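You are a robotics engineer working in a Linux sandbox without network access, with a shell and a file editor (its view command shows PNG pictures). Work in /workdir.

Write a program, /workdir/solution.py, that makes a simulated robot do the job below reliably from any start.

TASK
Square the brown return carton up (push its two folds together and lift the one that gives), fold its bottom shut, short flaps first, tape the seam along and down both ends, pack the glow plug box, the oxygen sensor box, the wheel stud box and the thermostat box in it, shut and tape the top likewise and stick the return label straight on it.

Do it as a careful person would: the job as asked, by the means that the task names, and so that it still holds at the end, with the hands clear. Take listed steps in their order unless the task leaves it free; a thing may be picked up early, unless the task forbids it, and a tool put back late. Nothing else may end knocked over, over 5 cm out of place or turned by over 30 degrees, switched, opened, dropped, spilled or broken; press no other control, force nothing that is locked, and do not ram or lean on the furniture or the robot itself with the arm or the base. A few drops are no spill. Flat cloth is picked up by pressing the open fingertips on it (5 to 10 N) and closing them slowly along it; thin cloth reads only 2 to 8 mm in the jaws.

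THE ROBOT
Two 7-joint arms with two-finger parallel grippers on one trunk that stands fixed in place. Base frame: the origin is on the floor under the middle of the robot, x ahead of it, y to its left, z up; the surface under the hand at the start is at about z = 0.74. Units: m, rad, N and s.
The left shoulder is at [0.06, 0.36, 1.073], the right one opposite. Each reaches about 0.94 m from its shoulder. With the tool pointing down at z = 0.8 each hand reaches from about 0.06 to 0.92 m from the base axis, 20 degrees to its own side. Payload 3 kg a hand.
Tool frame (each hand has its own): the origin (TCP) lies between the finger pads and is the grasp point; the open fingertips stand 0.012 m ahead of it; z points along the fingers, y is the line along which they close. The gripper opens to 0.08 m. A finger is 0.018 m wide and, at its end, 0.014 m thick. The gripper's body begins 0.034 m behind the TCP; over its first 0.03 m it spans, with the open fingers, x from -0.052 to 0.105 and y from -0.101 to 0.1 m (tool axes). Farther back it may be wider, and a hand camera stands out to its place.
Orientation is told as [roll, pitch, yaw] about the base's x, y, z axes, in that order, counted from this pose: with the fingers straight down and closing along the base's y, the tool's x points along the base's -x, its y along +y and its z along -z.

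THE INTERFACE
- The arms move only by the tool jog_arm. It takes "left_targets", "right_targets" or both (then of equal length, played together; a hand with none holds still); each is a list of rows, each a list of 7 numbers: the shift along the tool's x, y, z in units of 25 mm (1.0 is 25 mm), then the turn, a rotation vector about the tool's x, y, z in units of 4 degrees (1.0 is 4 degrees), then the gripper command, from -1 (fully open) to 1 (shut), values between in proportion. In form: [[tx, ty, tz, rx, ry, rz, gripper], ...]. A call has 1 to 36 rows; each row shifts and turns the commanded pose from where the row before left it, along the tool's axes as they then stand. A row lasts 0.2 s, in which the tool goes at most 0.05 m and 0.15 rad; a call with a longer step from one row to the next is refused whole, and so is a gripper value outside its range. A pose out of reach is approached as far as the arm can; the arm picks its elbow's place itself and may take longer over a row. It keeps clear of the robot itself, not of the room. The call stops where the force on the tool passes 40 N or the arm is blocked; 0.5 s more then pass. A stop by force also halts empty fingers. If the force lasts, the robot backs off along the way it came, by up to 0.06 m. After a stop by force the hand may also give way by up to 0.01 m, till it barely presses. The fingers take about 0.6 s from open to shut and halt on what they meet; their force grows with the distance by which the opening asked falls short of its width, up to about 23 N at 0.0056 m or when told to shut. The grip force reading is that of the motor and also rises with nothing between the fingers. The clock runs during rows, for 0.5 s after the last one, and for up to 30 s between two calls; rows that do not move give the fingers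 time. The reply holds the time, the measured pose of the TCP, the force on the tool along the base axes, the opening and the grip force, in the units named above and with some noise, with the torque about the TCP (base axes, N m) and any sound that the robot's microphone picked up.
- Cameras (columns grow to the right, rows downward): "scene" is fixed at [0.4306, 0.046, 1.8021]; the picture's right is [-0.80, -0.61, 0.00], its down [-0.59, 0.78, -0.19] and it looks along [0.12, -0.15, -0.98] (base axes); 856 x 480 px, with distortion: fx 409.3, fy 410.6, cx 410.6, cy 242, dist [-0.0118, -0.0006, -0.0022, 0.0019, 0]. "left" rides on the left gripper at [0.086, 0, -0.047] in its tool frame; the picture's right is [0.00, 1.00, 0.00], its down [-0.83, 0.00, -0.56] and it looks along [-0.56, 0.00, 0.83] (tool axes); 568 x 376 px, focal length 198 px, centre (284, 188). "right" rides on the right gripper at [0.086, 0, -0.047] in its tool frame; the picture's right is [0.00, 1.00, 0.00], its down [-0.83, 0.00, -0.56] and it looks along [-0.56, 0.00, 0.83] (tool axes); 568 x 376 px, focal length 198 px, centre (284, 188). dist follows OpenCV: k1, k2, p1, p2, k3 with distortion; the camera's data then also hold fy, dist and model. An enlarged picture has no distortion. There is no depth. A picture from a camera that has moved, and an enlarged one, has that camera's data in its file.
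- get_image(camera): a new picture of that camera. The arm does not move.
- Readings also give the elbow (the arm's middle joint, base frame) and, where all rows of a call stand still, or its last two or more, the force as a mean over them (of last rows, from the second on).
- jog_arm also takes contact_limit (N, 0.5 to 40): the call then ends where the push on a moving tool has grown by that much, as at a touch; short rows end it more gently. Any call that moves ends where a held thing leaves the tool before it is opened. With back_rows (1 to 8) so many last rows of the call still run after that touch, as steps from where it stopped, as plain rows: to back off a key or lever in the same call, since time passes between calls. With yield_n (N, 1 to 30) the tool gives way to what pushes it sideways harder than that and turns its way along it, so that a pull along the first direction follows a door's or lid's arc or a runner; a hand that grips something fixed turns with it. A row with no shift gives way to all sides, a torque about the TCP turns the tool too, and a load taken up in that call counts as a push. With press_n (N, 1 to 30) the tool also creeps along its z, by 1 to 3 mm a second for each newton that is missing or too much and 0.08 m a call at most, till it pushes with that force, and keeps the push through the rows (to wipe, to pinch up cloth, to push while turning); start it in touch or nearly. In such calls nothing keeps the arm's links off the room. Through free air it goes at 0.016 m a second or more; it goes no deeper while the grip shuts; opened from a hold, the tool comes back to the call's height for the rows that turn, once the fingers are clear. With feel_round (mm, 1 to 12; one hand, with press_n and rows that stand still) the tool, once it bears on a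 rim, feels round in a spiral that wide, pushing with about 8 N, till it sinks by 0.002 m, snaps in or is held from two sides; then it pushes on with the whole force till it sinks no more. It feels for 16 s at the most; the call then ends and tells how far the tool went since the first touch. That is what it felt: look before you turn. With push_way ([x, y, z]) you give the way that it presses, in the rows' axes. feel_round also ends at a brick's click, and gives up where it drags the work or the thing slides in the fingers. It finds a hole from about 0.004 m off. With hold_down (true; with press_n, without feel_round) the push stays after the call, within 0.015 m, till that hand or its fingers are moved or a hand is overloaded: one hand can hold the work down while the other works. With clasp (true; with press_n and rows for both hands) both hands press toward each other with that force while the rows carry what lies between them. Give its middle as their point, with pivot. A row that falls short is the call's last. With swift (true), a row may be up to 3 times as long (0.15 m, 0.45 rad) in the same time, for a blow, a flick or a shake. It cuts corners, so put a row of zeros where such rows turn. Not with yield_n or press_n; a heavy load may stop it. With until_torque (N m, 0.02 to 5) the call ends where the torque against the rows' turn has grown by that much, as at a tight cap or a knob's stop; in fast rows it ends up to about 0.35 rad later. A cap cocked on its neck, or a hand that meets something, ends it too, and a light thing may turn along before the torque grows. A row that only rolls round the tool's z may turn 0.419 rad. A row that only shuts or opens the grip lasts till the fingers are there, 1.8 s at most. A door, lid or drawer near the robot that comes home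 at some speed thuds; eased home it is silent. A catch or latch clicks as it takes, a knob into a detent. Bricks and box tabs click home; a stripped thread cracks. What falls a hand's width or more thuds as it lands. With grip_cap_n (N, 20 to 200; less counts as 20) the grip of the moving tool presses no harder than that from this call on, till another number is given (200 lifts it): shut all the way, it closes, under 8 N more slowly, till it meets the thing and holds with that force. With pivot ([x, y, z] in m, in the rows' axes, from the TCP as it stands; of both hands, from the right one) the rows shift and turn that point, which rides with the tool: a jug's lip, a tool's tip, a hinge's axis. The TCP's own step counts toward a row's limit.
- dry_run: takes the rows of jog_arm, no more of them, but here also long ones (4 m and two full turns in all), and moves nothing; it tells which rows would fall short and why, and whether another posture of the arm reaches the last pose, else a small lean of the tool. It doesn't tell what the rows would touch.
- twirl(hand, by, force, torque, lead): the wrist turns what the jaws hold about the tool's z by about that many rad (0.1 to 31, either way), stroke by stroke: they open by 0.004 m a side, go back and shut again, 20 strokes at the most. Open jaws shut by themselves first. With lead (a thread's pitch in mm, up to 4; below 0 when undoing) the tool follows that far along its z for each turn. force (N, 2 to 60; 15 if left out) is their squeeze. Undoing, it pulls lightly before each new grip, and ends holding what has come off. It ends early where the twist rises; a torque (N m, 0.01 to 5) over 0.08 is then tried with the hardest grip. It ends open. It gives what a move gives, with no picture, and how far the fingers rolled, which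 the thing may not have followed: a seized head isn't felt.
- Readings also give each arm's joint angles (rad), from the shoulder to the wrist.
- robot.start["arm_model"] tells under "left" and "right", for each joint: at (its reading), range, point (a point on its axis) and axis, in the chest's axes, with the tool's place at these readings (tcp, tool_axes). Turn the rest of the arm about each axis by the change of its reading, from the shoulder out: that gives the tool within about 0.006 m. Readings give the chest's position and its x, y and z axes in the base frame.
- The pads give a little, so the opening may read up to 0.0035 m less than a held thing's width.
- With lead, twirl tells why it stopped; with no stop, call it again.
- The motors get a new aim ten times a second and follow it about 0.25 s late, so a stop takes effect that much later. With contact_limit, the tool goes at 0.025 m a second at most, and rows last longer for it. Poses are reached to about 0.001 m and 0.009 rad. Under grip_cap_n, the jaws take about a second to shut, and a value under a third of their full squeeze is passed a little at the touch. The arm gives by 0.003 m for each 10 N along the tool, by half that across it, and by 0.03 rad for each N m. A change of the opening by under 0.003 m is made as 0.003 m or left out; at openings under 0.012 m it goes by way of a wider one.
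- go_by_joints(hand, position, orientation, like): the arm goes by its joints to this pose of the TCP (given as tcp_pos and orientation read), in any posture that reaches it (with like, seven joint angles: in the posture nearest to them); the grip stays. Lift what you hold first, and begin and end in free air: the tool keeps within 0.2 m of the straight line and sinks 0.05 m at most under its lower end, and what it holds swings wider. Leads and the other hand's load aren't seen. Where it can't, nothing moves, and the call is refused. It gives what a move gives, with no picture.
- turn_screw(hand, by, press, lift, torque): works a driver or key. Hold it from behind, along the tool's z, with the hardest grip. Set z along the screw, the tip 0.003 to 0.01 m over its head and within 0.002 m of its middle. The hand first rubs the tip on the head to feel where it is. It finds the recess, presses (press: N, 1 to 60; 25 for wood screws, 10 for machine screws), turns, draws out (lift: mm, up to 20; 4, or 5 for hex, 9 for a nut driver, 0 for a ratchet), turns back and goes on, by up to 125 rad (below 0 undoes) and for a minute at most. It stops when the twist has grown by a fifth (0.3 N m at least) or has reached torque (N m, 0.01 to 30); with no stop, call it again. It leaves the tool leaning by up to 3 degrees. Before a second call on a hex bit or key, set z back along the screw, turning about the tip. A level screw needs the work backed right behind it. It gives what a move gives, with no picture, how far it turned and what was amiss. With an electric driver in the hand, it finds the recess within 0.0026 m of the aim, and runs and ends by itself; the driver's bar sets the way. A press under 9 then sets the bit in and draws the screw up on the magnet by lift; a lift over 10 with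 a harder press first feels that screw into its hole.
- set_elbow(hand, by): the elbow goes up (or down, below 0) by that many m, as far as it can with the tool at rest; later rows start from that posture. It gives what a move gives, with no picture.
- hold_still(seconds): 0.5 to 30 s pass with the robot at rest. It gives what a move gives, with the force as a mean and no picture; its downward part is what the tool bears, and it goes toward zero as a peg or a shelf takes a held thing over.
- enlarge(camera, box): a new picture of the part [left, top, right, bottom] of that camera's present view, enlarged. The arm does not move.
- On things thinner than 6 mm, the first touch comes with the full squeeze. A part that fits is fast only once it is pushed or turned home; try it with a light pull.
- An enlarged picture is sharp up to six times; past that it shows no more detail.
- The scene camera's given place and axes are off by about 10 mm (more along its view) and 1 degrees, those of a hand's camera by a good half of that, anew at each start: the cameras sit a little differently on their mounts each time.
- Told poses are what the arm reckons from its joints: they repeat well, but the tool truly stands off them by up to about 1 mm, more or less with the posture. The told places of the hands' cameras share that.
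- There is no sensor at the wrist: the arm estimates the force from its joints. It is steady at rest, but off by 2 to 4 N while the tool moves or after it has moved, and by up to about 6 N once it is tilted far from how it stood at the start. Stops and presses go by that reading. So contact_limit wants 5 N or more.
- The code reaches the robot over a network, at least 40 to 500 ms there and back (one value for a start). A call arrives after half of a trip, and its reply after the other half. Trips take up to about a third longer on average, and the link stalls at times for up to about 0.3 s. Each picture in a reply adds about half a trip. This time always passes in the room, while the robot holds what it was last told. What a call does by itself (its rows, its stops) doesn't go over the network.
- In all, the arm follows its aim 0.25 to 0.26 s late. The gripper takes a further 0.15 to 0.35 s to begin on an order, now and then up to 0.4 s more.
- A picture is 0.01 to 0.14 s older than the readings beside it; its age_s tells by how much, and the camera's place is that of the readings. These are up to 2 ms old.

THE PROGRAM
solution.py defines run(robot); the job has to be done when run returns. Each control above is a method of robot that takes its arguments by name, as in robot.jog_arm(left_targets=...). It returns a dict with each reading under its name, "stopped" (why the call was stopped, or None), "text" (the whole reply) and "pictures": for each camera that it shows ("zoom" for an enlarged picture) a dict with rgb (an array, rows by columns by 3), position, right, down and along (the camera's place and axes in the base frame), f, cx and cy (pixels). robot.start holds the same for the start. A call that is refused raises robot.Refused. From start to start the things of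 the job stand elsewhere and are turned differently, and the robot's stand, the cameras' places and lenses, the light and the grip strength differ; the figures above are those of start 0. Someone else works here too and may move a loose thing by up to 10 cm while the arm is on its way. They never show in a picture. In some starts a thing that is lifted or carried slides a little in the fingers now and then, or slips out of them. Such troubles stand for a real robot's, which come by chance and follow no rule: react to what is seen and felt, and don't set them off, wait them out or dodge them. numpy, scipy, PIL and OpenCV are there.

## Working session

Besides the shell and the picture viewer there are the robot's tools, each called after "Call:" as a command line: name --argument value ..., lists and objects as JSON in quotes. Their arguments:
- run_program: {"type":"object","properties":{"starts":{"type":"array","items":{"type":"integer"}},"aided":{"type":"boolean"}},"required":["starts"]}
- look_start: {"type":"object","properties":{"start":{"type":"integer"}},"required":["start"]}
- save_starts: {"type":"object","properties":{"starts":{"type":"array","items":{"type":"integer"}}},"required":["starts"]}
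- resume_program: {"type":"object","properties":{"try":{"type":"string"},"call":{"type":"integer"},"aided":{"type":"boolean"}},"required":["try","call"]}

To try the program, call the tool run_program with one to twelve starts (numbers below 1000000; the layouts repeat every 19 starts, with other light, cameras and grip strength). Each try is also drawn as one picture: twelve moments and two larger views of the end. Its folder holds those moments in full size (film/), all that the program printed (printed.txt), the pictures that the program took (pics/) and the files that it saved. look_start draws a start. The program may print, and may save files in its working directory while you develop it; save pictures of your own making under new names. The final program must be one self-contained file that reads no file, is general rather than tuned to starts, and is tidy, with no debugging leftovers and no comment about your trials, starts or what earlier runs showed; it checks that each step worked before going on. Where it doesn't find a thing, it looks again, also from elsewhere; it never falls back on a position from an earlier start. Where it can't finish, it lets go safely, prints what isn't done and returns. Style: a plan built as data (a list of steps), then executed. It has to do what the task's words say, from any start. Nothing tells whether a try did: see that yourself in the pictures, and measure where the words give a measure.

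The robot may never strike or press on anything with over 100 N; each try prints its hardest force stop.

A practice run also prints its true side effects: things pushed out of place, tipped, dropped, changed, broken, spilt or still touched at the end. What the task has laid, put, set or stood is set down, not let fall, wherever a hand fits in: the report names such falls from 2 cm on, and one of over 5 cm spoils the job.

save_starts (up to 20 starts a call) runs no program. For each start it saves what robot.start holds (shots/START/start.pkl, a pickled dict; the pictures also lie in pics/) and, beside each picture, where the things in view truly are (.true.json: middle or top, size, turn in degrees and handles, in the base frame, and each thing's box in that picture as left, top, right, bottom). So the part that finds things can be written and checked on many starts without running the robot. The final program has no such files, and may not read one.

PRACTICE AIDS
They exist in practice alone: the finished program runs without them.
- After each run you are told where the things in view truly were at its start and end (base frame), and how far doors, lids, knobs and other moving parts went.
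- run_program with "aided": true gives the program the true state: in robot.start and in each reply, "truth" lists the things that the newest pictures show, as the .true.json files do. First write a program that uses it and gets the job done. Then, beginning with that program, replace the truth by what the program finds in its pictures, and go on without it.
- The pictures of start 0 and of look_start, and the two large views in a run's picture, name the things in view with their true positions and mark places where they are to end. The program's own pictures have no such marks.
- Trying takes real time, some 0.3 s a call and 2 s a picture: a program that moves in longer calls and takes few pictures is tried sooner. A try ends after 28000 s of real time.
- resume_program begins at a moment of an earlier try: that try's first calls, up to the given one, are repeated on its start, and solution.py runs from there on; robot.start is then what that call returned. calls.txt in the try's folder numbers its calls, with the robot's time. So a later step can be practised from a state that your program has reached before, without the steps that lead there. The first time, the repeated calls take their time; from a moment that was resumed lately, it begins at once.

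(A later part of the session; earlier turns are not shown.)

```bash
cd /workdir/src && cat c_4things.py
```

```text
# ---------------------------------------------------------------- taking things and setting them down


def grip(job, hand, grasp, widths, force=GENTLE):
    """Comes down on a thing from just above, grips it and lifts it a little."""
    arms = job.arms
    arms.move(**{hand: grasp}, step=0.012, contact_limit=10)
    keep(job, hand, 'grasp')
    arms.move(**{hand: grasp.opened(0.0)}, grip_cap_n=force)
    say(job, 'grip', [hand])
    if not any(-0.004 < arms.gap(hand) - width < 0.003 for width in widths):
        raise Trouble('the fingers did not get a proper hold')
    job.taken_from[hand] = grasp
    arms.move(**{hand: grasp.opened(0.0).raised(0.03)}, step=0.01)


def set_down(job, hand, pose, height):
    arms = job.arms
    arms.travel(height, **{hand: pose.opened(0.0).raised(0.025)}, step=0.03)
    arms.move(**{hand: pose.opened(0.0)}, step=0.005, contact_limit=9, must=False)
    say(job, 'set down', [hand])
    arms.move(**{hand: arms.aim[hand].opened(pose.gap)})
    del job.taken_from[hand]
    lift_hands(job, 0.1, hand)


def hover_over_box(job, name, others, *styles):
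    """Brings the left hand over a box and makes sure that it is still there; gives the grasp for it."""
    arms, seen = job.arms, None
    park(job, 'right')
    for _ in range(5):
        grasp, room = best_grasp(job.boxes[name], job.things(name) + others, *styles)
        if room < 0:
            raise Trouble(f'there is no room to take the {name}')
        above = grasp.raised(0.07).opened(OPEN)
        if seen and np.linalg.norm(above.p - arms.aim['left'].p) < 0.01 and np.linalg.norm(rotvec(above.R.T @ arms.aim['left'].R)) < 8 * D:
            return grasp
        arms.travel(0.25, left=above)
        seen = find_box(look(job, 'left'), name, job.boxes[name].frame.o)
        check(job, name, seen, 'hover room %.0f' % (room * 1000))
        if seen is None:
            break
        job.boxes[name] = seen
    locate_box(job, name)
    raise Trouble(f'the {name} was not where it had been seen')


def make_room(job):
    """Sets aside the boxes that are in the way of the work or too close to be taken."""
    sweep = whole_sweep(job)
    for _ in range(8):
        name = next_to_move(job, sweep)
        if name is None:
            return
        grasp = hover_over_box(job, name, [] if job.state == 'flat' else open_carton(job.carton), *ANY_GRASP)
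        there, pose = free_spot(job, name, grasp, sweep)
        grip(job, 'left', grasp, there.size)
        set_down(job, 'left', pose, there.size[2] + 0.1)
        job.boxes[name] = there
        locate_box(job, name)
    raise Trouble('the boxes are still in the way')


def pack(job, name):
    """Sets a box down in the first row of the carton that has room; at the ends the hand rolls to clear the rim."""
    if name not in job.boxes:
        return
    arms, berth = job.arms, BERTHS[name]
    grasp = hover_over_box(job, name, open_carton(job.carton), berth[:2])
    size = job.boxes[name].size
    grip(job, 'left', grasp, size)
    width = arms.gap('left')
    for y, roll in berth.rows:
        def at(z, share, gap=None):
            return inside_pose(job.carton, berth.x, y * share, z, berth.pitch, roll * share, gap)

        down = FLOOR * (2 if roll else 1) + size[2] * cos(roll) + width / 2 * sin(abs(roll)) + 0.0015
        arms.travel(0.26, left=at(0.26, 0), step=0.03)
        keep(job, 'left', 'held')
        arms.move(left=[at(0.2, 0.3), at(down + 0.07, 1)], step=0.02)
        arms.move(left=at(down, 1), step=0.008, contact_limit=12, must=False)
        reached = arms.pose('left').p[2] - TABLE
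        say(job, 'in %.0f' % ((reached - down) * 1000), ['left'])
        if reached - down + size[2] < 0.086:
            for gap in (width + 0.008, width + 0.024) if roll else (width + 0.009,):
                arms.move(left=at(reached, 1, gap))
        arms.move(left=[at(down + 0.07, 1), at(0.25, 0)], step=0.02)
        if not arms.holds('left'):
            del job.taken_from['left']
            locate_box(job, name)
            break
    if name in job.boxes:
        raise Trouble(f'the {name} is not in the carton')


# ---------------------------------------------------------------- the tape

def turn_elbow_out(job):
    """Brings the right arm into the one posture from which it reaches all of the tape's way."""
    arms = job.arms
    arms.straighten('right')
    arms.travel(0.2, right=arms.pose_at('right', WAY_TO_TAPING[0]))
    for angles in WAY_TO_TAPING:
        arms.take_posture('right', angles)


def take_gun(job):
    turn_elbow_out(job)
    for _ in range(4):
        view = look_at(job, 'right', job.gun.at(-0.02, 0), 0.27, job.gun.yaw, 0)
        for seen in (find_gun(view, spot) for spot in hub_spots(view)):
            check(job, 'tape gun', seen, 'hover')
            if seen and agree(seen, job.gun, play=5):
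                job.arms.move(right=[gun_grasp(seen).raised(0.09), gun_grasp(seen).raised(0.05)])
                job.gun_away = True
                return grip(job, 'right', gun_grasp(seen), [0.023], FIRM)
        locate_gun(job)
    raise Trouble('the tape gun is not where it seems to be')


def guide_gun(job, *way, step=0.008):
    """Moves the roller through spots (y, z, tilt); tells whether tape was heard coming off."""
    job.arms.move(right=[gun_pose(job.carton, *spot) for spot in way], step=step, swing=0.07)
    return 'rip' in job.arms.heard


def tape_wall(job, side, start, end, tilt):
    """Presses the roller on an end wall till the tape takes, and rolls it from one height to another."""
    def roll_to(z, depth, step):
        return guide_gun(job, (side * (LENGTH + ROLLER_RADIUS - depth), z, tilt), step=step)

    roll_to(start, -0.012, 0.012)
    free = job.arms.force('right')
    for depth in np.arange(-0.005, 0.018, 0.0025):
        took = roll_to(start, depth, 0.004)
        if took or side * (job.arms.force('right') - free) @ job.carton.R[:, 1] > 6:
            break
    log('  wall d=%.1f F=%.1f' % (depth * 1000, side * (job.arms.force('right') - free) @ job.carton.R[:, 1]), took)
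    took |= roll_to(start, depth + 0.002, 0.004)
    return [took, roll_to(end, depth + 0.003, 0.006)]


def tape_seam(job, rim, start, end):
    """Rolls along the seam in short stretches, keeping up the pressure."""
    arms = job.arms
    z = rim + ROLLER_RADIUS + 0.012
    guide_gun(job, (start, z, 10))
    free = arms.force('right')[2]
    z -= bear_down(job, TAPE_FORCE, 0.03, 'right')['right']
    took = []
    for y in np.linspace(start, end, 4)[1:]:
        z -= np.clip((TAPE_FORCE - arms.force('right')[2] + free) / 3500, -0.002, 0.002)
        took.append(guide_gun(job, (y, z, 10), step=0.006))
        log('  seam z=%.1f F=%.1f' % ((z - rim - ROLLER_RADIUS) * 1000, arms.force('right')[2] - free), took[-1], end='')
    log()
    return took


def hold_carton(job, pose):
    job.arms.move(left=pose.raised(0.008), step=0.008)
    bear_down(job, 11, 0.025, 'left')
    say(job, 'hold', ['left'])


def tape(job, end):
    """Runs one strip up the right end wall, along the seam and down the left end wall, while the left hand holds the carton."""
    if job.state in job.taped:
        return
    true_up(job, end)
    take_gun(job)
    arms, carton, rim = job.arms, job.carton, RIM[end]
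    top, wall = rim + ROLLER_RADIUS, LENGTH + ROLLER_RADIUS
    arms.travel(rim + 0.13, left=seam_pose(carton, rim + 0.08))
    arms.raise_elbow('left')
    hold_carton(job, seam_pose(carton, rim))
    arms.travel(0.085, right=gun_pose(carton, -wall - 0.08, 0.06, -15), step=0.03)
    mishap(job, 0)
    guide_gun(job, (-wall - 0.04, rim - 0.03, -50), step=0.02)
    mishap(job, 1)
    say(job, 'beside', ['right'])
    took = tape_wall(job, -1, rim - 0.042, rim - 0.006, -50)
    if not any(took):
        guide_gun(job, (-wall - 0.07, rim, -50), step=0.02)
        raise Trouble('the roller does not meet the carton where it should')
    guide_gun(job, (-wall - 0.004, rim + 0.002, -50), (-wall, top + 0.012, -25))
    took += tape_seam(job, rim, -0.116, -0.035)
    ways = [pinning_way(carton, rim, *spot) for spot in PINNING]
    arms.move(left=[seam_pose(carton, rim + 0.04), ways[0][0]])
    took += tape_seam(job, rim, -0.035, 0.116)
    guide_gun(job, (0.120, top + 0.01, 10), (wall, top + 0.007, 40), (wall + 0.01, rim + 0.004, 70))
    *over, pin = next((way for way in ways if arms.reaches(left=way + [way[-1].raised(-0.01)])), ways[-1])
    arms.move(left=over)
    hold_carton(job, pin)
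    took += tape_wall(job, 1, rim - 0.008, rim - 0.043, 70)
    if all(took):
        job.taped.add(end + ' taped')
    guide_gun(job, (wall + 0.015, rim - 0.043, 70), (wall + 0.015, rim + 0.006, 70))
    arms.move(left=over[::-1])
    park(job, 'left')
    guide_gun(job, (wall + 0.12, rim + 0.02, 70), step=0.012)
    log('  heard', arms.heard, np.int32(took))
    mishap(job, 2)
    guide_gun(job, (wall + 0.05, rim + 0.05, 55), (0.08, rim + 0.04, 10), (-wall - 0.06, rim + 0.04, 0), (-wall - 0.1, 0.08, -5), step=0.03)
    mishap(job, 3)
    set_down(job, 'right', gun_grasp(job.gun), 0.1)
    job.gun_away = False
    arms.straighten('right')
    if not all(took):
        raise Trouble('the tape did not take all along')


def obstacles(job):
    return job.things() + [Block(job.carton, (2 * WIDTH + 0.02, 2 * LENGTH + 0.02, RIM[job.state.split()[0]] + 0.06))]


def suits(job, pose):
    """Whether the right hand can take this pose."""
    return (wrist_room('right', pose) > 15 and reach_room('right', pose) > 0.015 and clearance([pose, pose.raised(0.06)], obstacles(job)) > 0.005
            and hand_points(pose)[:, 2].min() > TABLE)


def locate_fallen_gun(job):
    def find(_, spot):
        views = [close_up(job, 'right', look_at(job, 'right', spot, 0.42, *side), spot, 0.22) for side in ((0, 15), (60, -10), (-50, -10))]
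        return find_fallen_gun(views, spot)
    return locate(job, 'tape gun', 'right', job.gun.toward(job.carton, 0.3).o, red_spots, find, 0.4)


def clear_height(job, goal, load, least):
    """The least height at which the right hand and its load, as points in its frame, get to the goal past everything."""
    def room(height):
        way = job.arms.arc('right', goal, height)[1:-1]
        return room_for(np.vstack([np.vstack([PALM, load]) @ pose.R.T + pose.p for pose in way]), obstacles(job))
    return next((height for height in least + np.arange(0, 0.26, 0.05) if room(height) > 0.01), least + 0.26)


def carry_gun_home(job, gun):
    home = gun_grasp(job.gun)
    job.arms.travel(0.36, right=gun_grasp(gun).raised(0.05))
    grip(job, 'right', gun_grasp(gun), [0.023], FIRM)
    set_down(job, 'right', home, clear_height(job, home, (GUN_POINTS - HANDLE) @ GUN_GRASP, 0.07))


def turn_gun_over(job, gun, grasp):
    """Lifts the gun by its handle's end till it hangs, takes it to its place and lets it sink there with the hub up."""
    arms, yaw = job.arms, 180 * (grasp.R[:, 1] @ gun.R[:, 1] < 0)
    places = [job.gun.shifted(0, y, by) for by in (0, -20, 20, -40, 40, -60, 60) for y in (0, -0.06)]
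    place = next((place for place in places if suits(job, laying_pose(place, yaw, 0).opened(0.046))), None)
    if place is None:
        raise Trouble('there is no room to turn the tape gun over')
    arms.travel(0.36, right=grasp.moved(grasp.R[:, 2] * -0.05))
    grip(job, 'right', grasp, [0.023])
    foot, hanging = gun.p + gun.R @ [ROLLER[0], HANDLE_END[1], 0], axes(-UP, grasp.R[:, 1])
    rise = Rotation.align_vectors([UP], [grasp.p - foot])[0].as_rotvec()
    way = [within_reach('right', Pose(foot + turn(rise * share) @ (grasp.p - foot), hanging)) for share in (0.25, 0.5, 0.75, 1)]
    arms.move(right=way + [within_reach('right', way[-1].raised(0.025))], step=0.02)
    say(job, 'hangs', ['right']); snap(job, show=('gun',))
    way = [within_reach('right', laying_pose(place, yaw, angle)) for angle in range(90, -1, -10)]
    height = clear_height(job, way[0], lattice([-0.06, 0.06], [-0.07, 0.07], [0.1, 0.2, 0.29]), 0.325)
    arms.travel(height, right=within_reach('right', way[0].raised(0.025)), step=0.02)
    snap(job, show=('gun',))
    arms.move(right=way, step=0.015)
    say(job, 'laid', ['right'])
    arms.move(right=way[-1].opened(0.046))
    lift_hands(job, 0.1, 'right')


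def tip_gun(job, grasp, tipped):
    """Takes a gun that stands on edge by its roll, and leans it over in its place."""
    arms = job.arms
    arms.travel(0.36, right=grasp.moved(grasp.R[:, 2] * -0.05))
    grip(job, 'right', grasp, np.arange(0.046, 0.061, 0.005))
    above = tipped.opened(0.0).raised(0.03)
    arms.travel(clear_height(job, above, lattice([-0.19, 0, 0.19], [-0.03, 0.03], [0, 0.1]), 0.13), right=above, step=0.025)
    arms.move(right=above.raised(-0.03), step=0.005, contact_limit=9, must=False)
    say(job, 'tipped', ['right'])
    arms.move(right=arms.aim['right'].opened(OPEN))
    arms.move(right=arms.aim['right'].moved(tipped.R[:, 2] * -0.05), step=0.01)


def nudge_gun(job, gun):
    """Presses the fingertips on the roll of a hemmed-in gun and draws it to where it can be taken."""
    def merit(way):
        there = gun.moved(way)
        room = room_for(GUN_POINTS @ gun.R.T + there.p, obstacles(job))
        return (min(room, 0.08) + 0.1 * bool(room > 0.01 and remedy(job, there)) - 0.2 * np.linalg.norm(there.p - job.gun.o)
                - 5 * max(0, job.front + 0.07 - there.p[0], job.ends['right'] + 0.07 - there.p[1]))

    way, face = max((turn(UP * yaw * D) @ EX * far for yaw in range(0, 360, 45) for far in (0.07, 0.14)), key=merit), gun.R[:, 2]
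    top = gun.p + gun.R @ ROLL + UP * (0.053 * np.hypot(*face[:2]) + 0.028 * abs(face[2]) + 0.012)
    leans = [turn(turn(UP * side * D) @ EX * lean * D) @ upright(yaw)
             for lean in (0, 20, 35) for side in range(0, 360 if lean else 1, 45) for yaw in (0, 45, -45, 90, -90, 135)]
    pose = next((pose for pose in (Pose(top - R[:, 2] * TIP, R, 0.0) for R in leans) if suits(job, pose) and suits(job, pose.moved(way))), None)
    if pose is None:
        raise Trouble('the hand does not get at the tape gun')
    job.arms.travel(0.36, right=pose.raised(0.02))
    job.arms.move(right=pose, step=0.008)
    bear_down(job, 10, 0.03, 'right')
    job.arms.move(right=job.arms.aim['right'].moved(way), step=0.008)
    say(job, 'nudged', ['right'])
    lift_hands(job, 0.05, 'right')


def lying_frame(gun):
    """The spot and heading of a gun, if it lies flat with its hub up."""
    return Frame(gun.p, np.arctan2(gun.R[1, 0], gun.R[0, 0]) / D) if gun.R[2, 2] > cos(12) and gun.p[2] < TABLE + 0.04 else None


def remedy(job, gun):
    """The way to bring a gun from this pose back to its place, with its arguments, if the hand has room for any."""
    lying = lying_frame(gun)
    if lying and suits(job, gun_grasp(lying)):
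        return carry_gun_home, lying
    for grasp in grasps_across(gun, HANDLE_END, gun.R[:, 1], 0, 0.046):
        if suits(job, grasp):
            return turn_gun_over, gun, grasp
    back = wrap(job.gun.yaw - np.arctan2(gun.R[1, 0], gun.R[0, 0]) / D)
    for grasp in (grasp for grasp in grasps_across(gun, ROLL, gun.R[:, 2], 0.042, OPEN) if suits(job, grasp)):
        for by in sorted(range(-180, 180, 30), key=abs):
            tipped = tipped_pose(gun, grasp, job.gun, back + by)
            if suits(job, tipped) and suits(job, tipped.moved(tipped.R[:, 2] * -0.05)):
                return tip_gun, grasp, tipped
    return None


def fetch_gun(job):
    """Finds the tape gun after it has slipped, and lays it back in its place."""
    for _ in range(7):
        gun = locate_fallen_gun(job)
        if lying_frame(gun) and agree(lying_frame(gun), job.gun, play=2.5):
            job.gun_away = False
            return
        action, *arguments = remedy(job, gun) or (nudge_gun, gun)
        log('  ', action.__name__)
        action(job, *arguments)
        job.arms.straighten('right')
    raise Trouble('the tape gun is not back in its place')


# ---------------------------------------------------------------- the label

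def take_label(job):
    arms = job.arms
    locate_label(job)
    label = job.label
    arms.travel(0.25, left=label_pose(label, -0.10, 0.2, 0.024))
    arms.move(left=label_pose(label, -0.07, 0.082, 0.024), step=0.02)
    arms.move(left=label_pose(label, -0.040, 0.075, 0.024), step=0.008)
    arms.move(left=label_pose(label, -0.038, 0.091, 0.024), step=0.005)
    arms.move(left=label_pose(label, -0.038, 0.091, 0.0), grip_cap_n=FIRM)
    say(job, 'label', ['left'])
    arms.move(left=[label_pose(label, x, z, 0.0) for x, z in ((-0.048, 0.1), (-0.06, 0.13))], step=0.005)
    arms.move(left=label_pose(label, -0.06, 0.22, 0.0), step=0.012)


def dab(job, spot, x, y):
    """Presses a spot of the label down with the right hand's fingertips."""
    job.arms.move(right=[job.arms.aim['right'].at_height(LID + 0.04), dab_pose(spot, x, y, LID + 0.025), dab_pose(spot, x, y, LID + 0.005)], step=0.015)
    sunk = bear_down(job, 8, 0.016, 'right')
    say(job, 'dab %.1f' % (sunk['right'] * 1000))


def lay_label(job, spot):
    """Lays the label's free end on the spot, pins it there and lets go of the other end."""
    arms = job.arms
    arms.travel(0.25, left=label_pose(spot, -0.004, LID + 0.11, 0.0), step=0.025)
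    arms.move(left=label_pose(spot, -0.004, LID + 0.075, 0.0), step=0.01)
    arms.move(left=[label_pose(spot, x, LID + z, 0.0, tilt) for x, z, tilt in ((-0.022, 0.05, 43), (-0.031, 0.03, 46))], step=0.004)
    job.label_laid = True
    arms.travel(0.25, right=dab_pose(spot, 0.1, 0, LID + 0.06))
    dab(job, spot, 0.042, 0)
    arms.move(left=label_pose(spot, -0.027, LID + 0.035, 0.014, 46))
    arms.move(left=label_pose(spot, -0.085, LID + 0.033, 0.014, 46), step=0.004)


def stick_label(job):
    """Lays the label along the near flap, presses all of it down and checks that it lies straight."""
    spot = job.carton.shifted(-0.043, 0.006, -90)
    if not job.label_laid:
        take_label(job)
        lay_label(job, spot)
    park(job, 'left')
    bring(job, LID + 0.05, right=dab_pose(spot, 0.01, 0, LID + 0.04))
    for x, y in ((0.01, 0), (-0.02, 0), (-0.045, 0.02), (-0.045, -0.02), (0.045, -0.02), (0.045, 0.02)):
        dab(job, spot, x, y)
    middle = spot.at(0, 0, LID)
    seen = find_label(close_up(job, 'right', look_at(job, 'right', middle, 0.42), middle, 0.13), middle, LID)
    log('label', seen and (np.round(spot.local(seen.o) * 1000), round(wrap(seen.yaw - spot.yaw, 180), 1)))
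    job.label_laid = seen is not None
    if seen is None or abs(wrap(seen.yaw - spot.yaw, 180)) > 7:
        raise Trouble('the label does not lie straight on the carton')
```

```bash
cd /workdir/src && cat c_9plan.py c_1survey.py b_2room.py z_dev.py t0.py t8.py B
```

```text
# ---------------------------------------------------------------- the plan

TRIES = 10
Step = namedtuple('Step', 'name action arguments result')
PLAN = [
    Step('check the cameras', calibrate, (), None),
    Step('find the things', survey, (), None),
    Step('choose where to work', lay_out_work, (), None),
    Step('square the carton up', square_up, (), 'tube'),
    Step('stand it bottom up', stand_up, (MIDDLE_TO_FLAP_END,), 'bottom open'),
    Step('fold the short bottom flaps', fold_short_flaps, ('bottom', -25, 150, 10), 'bottom half shut'),
    Step('fold the long bottom flaps', fold_long_bottom_flaps, (), 'bottom folded'),
    Step('tape the bottom', tape, ('bottom',), 'bottom taped'),
    Step('lay the carton on its side', lay_down, (), 'on its side'),
    Step('stand it on its bottom', stand_up, (MIDDLE_TO_SHUT,), 'top open'),
    Step('open the top wide', splay_flaps, (), 'top wide open'),
    *(Step('pack the ' + name, pack, (name,), 'top wide open') for name in BOXES),
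    Step('fold the short top flaps', fold_short_flaps, ('top', -58, 108, 1), 'top half shut'),
    Step('fold the far top flap', fold_far_top_flap, (), 'one flap left'),
    Step('fold the near top flap', fold_near_top_flap, (), 'top folded'),
    Step('tape the top', tape, ('top',), 'top taped'),
    Step('stick the label on', stick_label, (), 'top taped'),
]


def way_out(hand, pose):
    """Up from the work; a hand that lies flat first draws back along its fingers."""
    back = pose.moved(pose.R[:, 2] * (-0.05 if pose.R[2, 2] > -cos(40) else 0.0))
    return [back, within_reach(hand, back.at_height(max(back.p[2] - TABLE, 0.33)))]


def let_go(job):
    """Backs the hands out of the work, puts back what they still hold and parks them."""
    arms = job.arms
    arms.resync()
    carrying = [hand for hand in job.taken_from if arms.holds(hand)]
    arms.move(**{hand: arms.aim[hand].opened(arms.gap(hand) + 0.025 if arms.holds(hand) and hand not in carrying else None) for hand in SIDE}, must=False)
    ways = {hand: way_out(hand, arms.aim[hand]) for hand in SIDE}
    if not arms.move(**ways, step=0.02, must=False):
        for hand in ('left', 'right', 'left'):
            arms.move(**{hand: ways[hand][-1].moved(EY * 0.04 * SIDE[hand])}, step=0.02, must=False)
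    for hand in SIDE:
        if hand in carrying:
            set_down(job, hand, job.taken_from[hand], CARRYING[hand])
        arms.straighten(hand)
        park(job, hand)
    job.taken_from.clear()


def carry_out(job, step, before, again):
    if again:
        let_go(job)
    if job.gun_away:
        fetch_gun(job)
    if not step.result:
        return step.action(job)
    if again and before == 'flat':
        locate_blank(job)
    elif again:
        see_carton(job, before, step.result)
    make_room(job)
    if job.state == before or step.action in (tape, fold_short_flaps, splay_flaps):
        job.arms.straighten(*SIDE)
        step.action(job, *step.arguments)
        see_carton(job, *({before, step.result} - {'flat'}))
    if job.state != step.result:
        raise Trouble('the carton is as it was')


def attempt(job, step):
    before = job.state
    for tries in range(TRIES):
        try:
            carry_out(job, step, before, tries > 0)
            return True
        except (Trouble, job.robot.Refused) as trouble:
            print(f'{step.name}: {trouble}')
            log('TROUBLE', trouble)
            tired(job, step, trouble)
            snap(job, f'trouble{job.robot.n}', (job.carton or Frame((0.6, -0.1), 0)).at(0, 0, 0.1), 0.7, show=('carton', 'box', 'gun'))
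    return False


def run(robot):
    job = Job(robot)
    for number, step in enumerate(PLAN):
        if not attempt(job, step):
            print('Not done: ' + '; '.join(step.name for step in PLAN[number:]))
            try:
                let_go(job)
            except (Trouble, robot.Refused) as trouble:
                print(f'The hands are not parked: {trouble}')
            return
    print('The carton is packed, taped and labelled.')
# ---------------------------------------------------------------- looking round

CALIBRATION = {'left': ((0.55, 0.25, 0.45, 40, 12), (0.45, 0.35, 0.45, -5, 0), (0.55, 0.2, 0.45, -45, 12), (0.55, 0.14, 0.35, -15, 25), (0.52, 0.2, 0.45, 0, 15)),
               'right': ((0.55, -0.5, 0.45, -30, 12), (0.45, -0.6, 0.45, 15, 0), (0.55, -0.45, 0.45, 50, 12), (0.55, -0.36, 0.35, 20, 25), (0.52, -0.5, 0.45, 0, 15))}
CARTON_VIEWS = ((0.56, 0, 5), (0.5, 65, -15), (0.56, -35, 10), (0.5, 35, -10))
SEARCH = {'left': ((0.13, 0), (0.25, -35), (-0.08, 0), (0.05, 30), (-0.25, -20)), 'right': ((-0.25, 0), (-0.55, 0), (-0.7, 25), (-0.4, -30), (0.0, 20))}


class Job:
    """The robot and what is known about the things so far."""

    def __init__(self, robot):
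        self.robot, self.arms = robot, Arms(robot)
        self.cameras, self.ends = {}, {}
        self.front = self.poster = self.label = self.gun = None
        self.blank = self.blank_goal = self.station = self.lying_place = self.carton = None
        self.state, self.gun_away, self.label_laid = 'flat', False, False
        self.boxes, self.taken_from, self.taped = {}, {}, set()

    def fixtures(self):
        """What has to stay where it is."""
        blocks = [Block(self.label.shifted(0.026, 0), (0.12, 0.118, FEEDER_HEIGHT)), Block(self.label, (0.114, 0.076, FEEDER_HEIGHT))]
        blocks += [Block(self.gun.shifted(x, y), size) for x, y, size in GUN_PARTS if not self.gun_away]
        return blocks + [self.poster] * bool(self.poster)

    def things(self, *but):
        return self.fixtures() + [box for name, box in self.boxes.items() if name not in but]


def bring(job, height=0.36, **goals):
    away = {hand: goal for hand, goal in goals.items() if np.linalg.norm(job.arms.aim[hand].p - goal.p) > 0.003}
    if away:
        job.arms.travel(height, **away)


def park(job, *hands):
    bring(job, **{hand: PARK[hand] for hand in hands or SIDE})


def look(job, hand):
    return View(job.robot.get_image(camera=hand)['pictures'][hand], *job.cameras[hand])


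def look_at(job, hand, *lookout):
    """A picture of a spot with one hand, the other being out of its way."""
    park(job, *(other for other in SIDE if other != hand))
    bring(job, **{hand: lookout_pose(hand, *lookout)})
    return look(job, hand)


def close_up(job, hand, view, spot, reach):
    """An enlarged picture of the part of a view that lies about a spot."""
    middle, half = view.pixels(spot), view.focal * reach / ((spot - view.eye) @ view.R[:, 2])
    box = np.clip([middle - half, middle + half], 0, view.size)
    part = View(job.robot.enlarge(camera=hand, box=[int(v) for v in box.ravel()])['pictures']['zoom'], *job.cameras[hand])
    points = grid(spot, EX, EY, reach, reach / 20)
    shared = view.shows(points) & part.shows(points)
    part.table = view.table * (part.sample(points)[shared].sum() + 1) / (view.sample(points)[shared].sum() + 1)
    return part


def calibrate(job):
    """Takes pictures from several sides, to learn how the cameras sit on the hands and where the table's edges are."""
    arms, shots, fronts = job.arms, {hand: [] for hand in SIDE}, []
    for places in zip(*CALIBRATION.values()):
        arms.travel(0.33, **{hand: Pose([x, y, TABLE + z], upright(yaw, pitch), OPEN) for hand, (x, y, z, yaw, pitch) in zip(SIDE, places)})
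        for hand in SIDE:
            shots[hand].append((job.robot.get_image(camera=hand)['pictures'][hand], arms.pose(hand).opened(OPEN)))
    for hand, side in SIDE.items():
        correction, agreeing = camera_correction(shots[hand])
        log(hand, agreeing, end=' ')
        if agreeing < 25:
            raise Trouble(f'the pictures of the {hand} camera do not fit together')
        view = View(shots[hand][-1][0], correction)
        view.table = table_colour(view)
        job.cameras[hand] = correction, view.table
        front, job.ends[hand] = find_table(view, side)
        fronts.append(front)
    job.front = float(np.mean(fronts))


def locate(job, name, hand, last, spots, find, reach):
    """Looks for a thing where it last was, and then from several places over the table."""
    lookouts = [(np.array([job.front + 0.22, y, TABLE]), 0.52, yaw) for y, yaw in SEARCH[hand]]
    for lookout in lookouts if last is None else [(last, 0.32 + reach / 2), *lookouts]:
        view = look_at(job, hand, *lookout)
        for spot in sorted(spots(view), key=lambda spot: np.linalg.norm(spot - lookout[0])):
            found = find(close_up(job, hand, view, spot, reach), spot)
            if found:
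                check(job, name, found, lookout[1:] if len(lookout) > 2 and last is not None else '')
                return found
    raise Trouble(f'the {name} is nowhere to be seen')


def locate_box(job, name):
    """Finds a box on the table, or strikes it off the list if it is in the carton."""
    if job.state == 'top wide open':
        park(job, 'right')
        bring(job, 0.25, left=inside_pose(job.carton, -0.05, 0, 0.25, 25, gap=OPEN))
        if shows_inside(look(job, 'left'), job.carton, name):
            check(job, name, job.carton, 'packed')
            del job.boxes[name]
            return
    last = job.boxes[name].frame.o if name in job.boxes else None
    job.boxes[name] = locate(job, name, 'left', last, lambda view: spots_of(view, 0.04, 0.0007, 0.009, box_colour(name)),
                             lambda view, spot: find_box(view, name, spot), 0.1)


def locate_label(job):
    job.label = locate(job, 'return label', 'left', job.label and job.label.at(0, 0, FEEDER_HEIGHT),
                       lambda view: spots_of(view, FEEDER_HEIGHT, 0.005, 0.012, paper), find_label_on_feeder, 0.12)


def locate_gun(job):
    job.gun = locate(job, 'tape gun', 'right', job.gun and job.gun.o, hub_spots, find_gun, 0.22)


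def locate_blank(job):
    job.blank = locate(job, 'flat carton', 'right', job.blank and job.blank.at(0, -0.085),
                       lambda view: spots_of(view, 0.01, 0.05, 0.2, bare_board), find_blank, 0.26)


def survey(job):
    locate_label(job)
    for name in BOXES:
        locate_box(job, name)
    job.poster = find_poster(look_at(job, 'right', np.array([job.front + 0.35, job.ends['left'] - 0.63, TABLE]), 0.52, 0, 5), job.front)
    locate_blank(job)
    locate_gun(job)


def agree(one, other, period=360, play=1.0):
    return np.linalg.norm(one.o - other.o) < 0.008 * play and abs(wrap(one.yaw - other.yaw, period)) < 7 * play


def see_carton(job, *states):
    """Finds the carton, in whichever of the states fits best, and looks anew for boxes that are no longer where they were."""
    totals, places = dict.fromkeys(states, 0.0), {}
    for height, yaw, steepest in CARTON_VIEWS:
        bring(job, right=lookout_pose('right', job.carton.at(0, 0, 0.15), height, job.carton.yaw + yaw, steepest),
              left=lookout_pose('left', np.array([job.front + 0.2, 0.24, TABLE]), 0.5) if job.boxes else PARK['left'])
        view = look(job, 'right')
        for state in totals:
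            carton, share, skew, angles = find_carton(view, job.carton, *STATES[state], job.things())
            check_carton(job, state, carton, share, skew, angles)
            totals[state] += share
            if share > 0.9 and abs(skew) < 0.014:
                places.setdefault(state, carton)
        best, *others = sorted(totals, key=totals.get, reverse=True)
        if best in places and all(totals[best] > totals[other] + 0.012 for other in others):
            job.carton, job.state = places[best], best
            check_carton(job, best)
            return notice_changes(job)
    raise Trouble('the carton does not have the shape that it should')


def notice_changes(job):
    view = look(job, 'left') if job.boxes else None
    for name, box in list(job.boxes.items()):
        seen = find_box(view, name, box.frame.o, least=0.7)
        if view.shows(box.corners()).all() and not (seen and agree(seen.frame, box.frame, 90, 1.6)):
            log('changed', name)
            locate_box(job, name)
    park(job)


# ---------------------------------------------------------------- room for the hands

def lattice(xs, ys, zs):
    return np.stack(np.meshgrid(xs, ys, zs), -1).reshape(-1, 3)


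PALM = np.vstack([lattice([-0.022, 0.022], np.linspace(-0.101, 0.101, 11), [-0.034, -0.06, -0.09]),
                  lattice([-0.056, -0.04], [-0.03, 0, 0.03], [-0.046, -0.085]),
                  lattice([0.045, 0.072, 0.09, 0.111], [-0.022, 0, 0.022], [-0.049, -0.086]),
                  lattice([-0.045, 0, 0.045], [-0.045, 0, 0.045], [-0.12, -0.16, -0.2])])


def hand_points(pose):
    """Points on the outside of a hand."""
    half = pose.gap / 2
    fingers = [lattice([-0.009, 0.009], [-half - thick, half + thick], [z]) for z, thick in ((TIP, 0.014), (-0.008, 0.018), (-0.025, 0.026))]
    return np.vstack([PALM] + fingers) @ pose.R.T + pose.p


class Block:
    """Something box-shaped that stands on the table, perhaps leaning along its x by so much for each metre of height."""

    def __init__(self, frame, size, lean=0.0):
        self.frame, self.size, self.lean = frame, np.array(size, float), lean

    def distance(self, points):
        """How far the nearest of the points is from it; below 0 when one is inside."""
        local = self.frame.local(points)
        out = np.abs(local - local[:, 2:] * self.lean * EX) - self.size * [0.5, 0.5, 1]
        return (np.linalg.norm(np.maximum(out, 0), axis=1) + np.minimum(out.max(axis=1), 0)).min()

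    def corners(self):
        return self.frame.place(lattice([-0.5, 0.5], [-0.5, 0.5], [0, 1]) * self.size)

    def outline(self):
        """Points round its foot."""
        points = lattice(np.linspace(-0.5, 0.5, 9), np.linspace(-0.5, 0.5, 9), [0])
        return self.frame.place(points[np.abs(points).max(axis=1) > 0.49] * self.size)

    def gap_to(self, other):
        return min(self.distance(other.outline()), other.distance(self.outline()))


def clearance(poses, blocks):
    """The least room that the hand has at any of the poses."""
    points = np.vstack([hand_points(pose) for pose in poses])
    return min((block.distance(points) for block in blocks), default=1.0)



# ---------------------------------------------------------------- DEV
import pickle, traceback
ARM_MODEL = {'left': {'axis': [[0.0, 0.0, -1.0], [0.2298, 0.9732, 0.0], [0.0344, -0.0081, -0.9994], [0.309, 0.9511, 0.0029], [-0.8424, 0.2722, 0.4651], [0.3071, 0.9517, -0.0007], [0.0015, 0.0003, 1.0]], 'point': [[0.06, 0.36, 0.0], [0.06, 0.36, 0.0], [0.0491, 0.3626, 0.3158], [0.1275, 0.3371, 0.3187], [0.4874, 0.2205, 0.2132], [0.4874, 0.2205, 0.2132], [0.571, 0.1934, 0.106]], 'at': [0.23178, -0.03543, 0.08238, 2.08986, 0.00419, 1.08839, 0.31398], 'tcp': [0.5709, 0.1934, 0.006], 'tool_axes': [[-1.0, -0.0018, 0.0015], [-0.0018, 1.0, -0.0003], [-0.0015, -0.0003, -1.0]]}, 'right': {'axis': [[0.0, 0.0, 1.0], [-0.0637, 0.998, 0.0], [-0.1539, -0.0098, 0.988], [-0.1337, 0.991, -0.011], [0.8572, 0.1101, -0.5032], [-0.1268, 0.9919, 0.001], [-0.0025, 0.0007, -1.0]], 'point': [[0.06, -0.36, 0.0], [0.06, -0.36, 0.0], [0.0114, -0.3631, 0.3122], [0.0921, -0.3521, 0.3249], [0.4623, -0.3035, 0.203], [0.4623, -0.3035, 0.203], [0.5493, -0.2922, 0.0958]], 'at': [0.0637, -0.15481, 0.07121, 2.25252, 0.01379, 1.04598, 0.12689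], 'tcp': [0.5491, -0.2922, -0.0042], 'tool_axes': [[-1.0, -0.0002, 0.0025], [-0.0002, 1.0, 0.0007], [-0.0025, 0.0007, -1.0]]}}
KEEP = True
def log(*a, **k):
    with open('log.txt', 'a') as f: print(*a, file=f, **k)
class Spy:
    """Counts calls, logs moves."""
    def __init__(s, robot): s._r = robot; s.n = 0; s.Refused = robot.Refused; s.start = dict(robot.start); s.start.setdefault('arm_model', ARM_MODEL); s.truth = {}; s.k = 0; s.read = {}; s.tag = ''; s.note(robot.start)
    def note(s, o):
        for t in o.get('truth') or []:
            n = t['name'].replace('brown return ', ''); old = s.truth.get(n); s.truth[n] = t
            if old and 'centre' in t and (n == 'carton' and not s.tag.startswith(('square', 'stand', 'lay')) or 'carton' not in n) and not any(0.001 < r.get(h+'_finger_gap', 0) and r[h+'_gripper_force'] > 8 for h in SIDE for r in (o, s.read)) and 'label' not in s.tag and np.linalg.norm(np.subtract(t['centre'], old['centre'])) > 0.012 and not ('box' in n and t['centre'][1] < -0.06):
                log(f'#{s.n}   MOVED', n, np.int32(np.subtract(t['centre'], old['centre'])*1000), round(t['yaw']-old['yaw']))
    def __getattr__(s, name):
        def call(**kw):
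            try: o = getattr(s._r, name)(**kw)
            except s.Refused as e: log('   REFUSED', name, str(e)[:200]); raise
            s.n += 1; s.note(o); s.last = o
            if 'left_tcp_pos' in o: s.read = o
            if name in ('get_image', 'enlarge') and KEEP:
                d = {k: v for k, v in {**s.read, **o}.items() if k != 'pictures'}; (p,) = o['pictures'].values(); d['pic'] = dict(p, rgb=cv2.imencode('.png', p['rgb'])[1]); d['kw'] = kw; d['all'] = dict(s.truth); d['tag'] = s.tag
                pickle.dump(d, open(f'p{s.n:04d}.pkl', 'wb'))
            extra = [l for l in o['text'].split('\n') if l and not l.startswith(('t:', 'left_', 'right_', 'chest', 'stops so', 'left joints allow', 'right joints allow', 'every row', 'heard: rip'))]
            if extra and name not in ('get_image', 'enlarge', 'set_elbow'): log(f'#{s.n}   !{name}', ' | '.join(x.split('; the commanded')[0].replace('the force on the tool', 'F').replace('(the readings are from after the stop)', '') for x in extra)[:200])
            return o
        return call
def say(job, tag, hands=('left', 'right')):
    A = job.arms; s = f'#{job.robot.n} t={A.now["t"]:.0f} {tag}'
    for h in hands:
        e = (A.pose(h).p-A.aim[h].p)*1000
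        s += f' | {h[0]} e={np.round(e).astype(int).tolist()} F={np.round(A.force(h)).astype(int).tolist()} g={A.gap(h)*1000:.1f}' + (f'/{A.now[h+"_gripper_force"]:.0f}' if 0.001 < A.gap(h) < 0.07 else '')
    log(s.replace(', ', ','), '@@', *[np.round(A.now[h+'_joint angles'], 1).tolist() for h in hands])
def snap(job, name=None, at=None, size=0.5, cam='scene', show=('carton',)):
    R = job.robot
    o = R.get_image(camera=cam); p = o['pictures'][cam]; T = o.get('truth') or []
    if at is not None and name:
        d = at-p['position']; z = d@p['along']; u, v = p['cx']+p['f']*(d@p['right'])/z, p['cy']+p['f']*(d@p['down'])/z; half = p['f']*size/2/z; H, W = p['rgb'].shape[:2]
        p = R.enlarge(camera=cam, box=[int(x) for x in (max(0, u-half*W/H), max(0, v-half), min(W, u+half*W/H), min(H, v+half))])['pictures']['zoom']
    if name: cv2.imwrite(name+'.png', p['rgb'][:, :, ::-1] if cam == 'scene' else p['rgb'][::-1, ::-1, ::-1])
    s = []
    for t in T:
        n = t['name']
        if not any(w in n for w in show) or 'feeder' in n or ('inside' in n and 'inside' not in show): continue
        if 'now' in t:
            if abs(t['now']) > 2.5 and not n.endswith(('back wall', 'right wall')): s.append(''.join(w[0] for w in n.split()[3:])+'=%.0f' % t['now'])
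        else:
            c = np.array(t.get('centre') or t['top']); c = job.carton.local(c) if getattr(job, 'carton', None) else c
            if c[1] < 0.2 or 'box' not in n or 'all' in show: s.append(f"{n.replace('brown return ', '').replace('carton in', 'in').split()[0]}={np.round(c*1000).astype(int).tolist()}/{t['yaw']:.0f}/{t.get('tilt', '')}")
    log(f'#{R.n}   S', name or '', ' '.join(sorted(s)).replace(', ', ','))
def keep(job, hand, tag):
    R = job.robot; t = R.tag; R.tag = tag; R.get_image(camera=hand); R.tag = t; p = job.arms.pose(hand)
    for n, t in R.truth.items():
        if n in BOXES or 'gun' in n:
            d = (np.array(t['centre'])-p.p) @ p.R*1000
            if np.linalg.norm(d) < 70:
                if tag == 'grasp': R.rel = d
                elif np.abs(d-R.rel).max() > 4: log(f'#{R.n}   SLID', n, np.round(d-R.rel), 'tilt', t.get('tilt'))
def mark(job): log('RESUME', job.robot.n, 't=%.1f' % job.arms.now['t']); pickle.dump({k: plain(v) for k, v in vars(job).items() if k not in ('robot', 'arms', 'overview')}, open(f'job{job.robot.n}.pkl', 'wb'))
def plain(v):
    if isinstance(v, Frame): return f'Frame({v.o[:2].tolist()}, {float(v.yaw)})'
    if isinstance(v, Block): return f'Block({plain(v.frame)}, {v.size.tolist()}, {v.lean})'
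    if isinstance(v, Pose): return f'Pose({v.p.tolist()}, np.array({v.R.tolist()}), {v.gap})'
    if isinstance(v, np.ndarray): return f'np.array({v.tolist()})'
    if isinstance(v, tuple): return '(' + ''.join(plain(x) + ', ' for x in v) + ')'
    if isinstance(v, np.floating): return repr(float(v))
    if isinstance(v, dict): return '{' + ', '.join(f'{k!r}: {plain(x)}' for k, x in v.items()) + '}'
    return repr(v)
def check(job, name, found, note):
    t = job.robot.truth.get({'tape gun': 'red tape gun', 'flat carton': 'carton'}.get(name, name)); f = getattr(found, 'frame', found)
    s = f'#{job.robot.n}   see {name} {note or ""}'
    if f is None: return log(s, 'NONE')
    if isinstance(f, Pose): return log(s, 'from home', np.int32(job.gun.local(f.p)*1000), 'yaw %.0f tilt %.0f' % (np.arctan2(f.R[1, 0], f.R[0, 0])/D, np.arccos(f.R[2, 2])/D), t and ('err', np.int32((f.p-t['centre'])*1000).tolist(), t['tilt']))
    if note == 'packed': return log(s, t and (np.round(f.local(np.array(t['centre']))*1000), round(wrap(t['yaw']-f.yaw, 90)), t.get('tilt')))
    if name in BOXES and tuple(found.size) != BOXES[name]: s += ' FACE'
    if t:
        e = (f.o[:2]-t['centre'][:2])*1000; dy = wrap(f.yaw-t['yaw'], 90)
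        if note == 'packed': s += f" z={(t['centre'][2]-TABLE)*1000:.0f} tilt={t.get('tilt', '')}"
        if np.abs(e).max() > 3 or abs(dy) > 3 or note == 'packed' or 'FACE' in s: log(s, 'err', np.round(e), round(dy))
    elif note == 'packed' or 'FACE' in s: log(s)
def check_carton(job, state, carton=None, share=0, skew=0, angles=0):
    T = job.robot.truth; M = job.robot.__dict__.setdefault('fits', [])
    if carton is None:
        log([s for st, s, _ in M if st == state][0], 'fits', [('*' if st == state else '') + '%.3f' % sh for st, _, sh in M]); M.clear(); return
    s = f'#{job.robot.n}   {state}: {np.round(job.station.local(carton.o)[:2]*1000)} {carton.yaw-job.station.yaw:.0f} skew {skew*1000:.0f}'
    t = T.get('carton inside')
    if t:
        s += f" err {np.round((carton.o[:2]-(t.get('centre') or t['top'])[:2])*1000)} {wrap(carton.yaw-t['yaw'], 90):.1f} | "
        s += ' '.join(''.join(w[0] for w in n.split()[1:])+'=%.0f' % t['now'] for n, t in sorted(T.items()) if 'now' in t and abs(t['now']) > 2.5 and not n.endswith(('back wall', 'right wall')) and not ('top' in state and 'bottom' in n))
    M.append((state, s, share))
def tired(job, step, trouble):
    M = job.robot.__dict__.setdefault('fits', [])
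    if M: log('  fits', [(st, round(sh, 3)) for st, _, sh in M], M[0][1]); M.clear()
    key = step.name, str(trouble)[:22]; job.robot.seen = getattr(job.robot, '__dict__').get('seen', []) + [key]
    if job.robot.seen.count(key) >= 4 and 'left the tool' not in str(trouble): raise RuntimeError('TIRED')
_print = print
def print(*a, **k):
    if 'file' in k or a[0].startswith(('Not', 'The')): _print(*a, **k)
STATE = None
def run(robot):
    job = Job(Spy(robot))
    if STATE:
        for k, v in STATE.items(): setattr(job, k, eval(v))
    try: script(job)
    except Exception: log(traceback.format_exc()[-500:]); snap(job, 'fail', (job.carton or Frame((0.6, -0.1), 0)).at(0, 0, 0.1), 0.7, show=('carton', 'box', 'gun'))
    log('END', job.robot.n, 't=%.0f' % job.arms.now['t'])
def steps(job, first=0, last=99):
    for k, step in list(enumerate(PLAN))[first:last]:
        log('==', k, step.name, end=' '); mark(job); job.robot.tag = step.name
        if not attempt(job, step): let_go(job); raise Trouble('GAVE UP')
MISHAPS = []
def mishap(job, k):
    key = job.state.split()[0], k
    if key in MISHAPS:
        MISHAPS.remove(key); job.arms.move(right=job.arms.aim['right'].opened(0.05)); job.arms.wait(1); raise Trouble('INJECTED %s %d: the held thing left the tool' % key)
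def script(job): steps(job)
def script(job):
    rng = np.random.default_rng(int(abs(job.robot.start['pictures']['scene']['position'][0])*1e6))
    MISHAPS.append((['top', 'top', 'bottom'][rng.integers(3)], int([0, 1, 1, 1, 2, 3][rng.integers(6)])))
    steps(job)
#!/bin/bash
# build: B [dev script ...]
cd /workdir/src; cat a_core.py b_*.py c_*.py z_dev.py "$@" > ../solution.py; python3 -c "import ast;ast.parse(open('/workdir/solution.py').read())"
```

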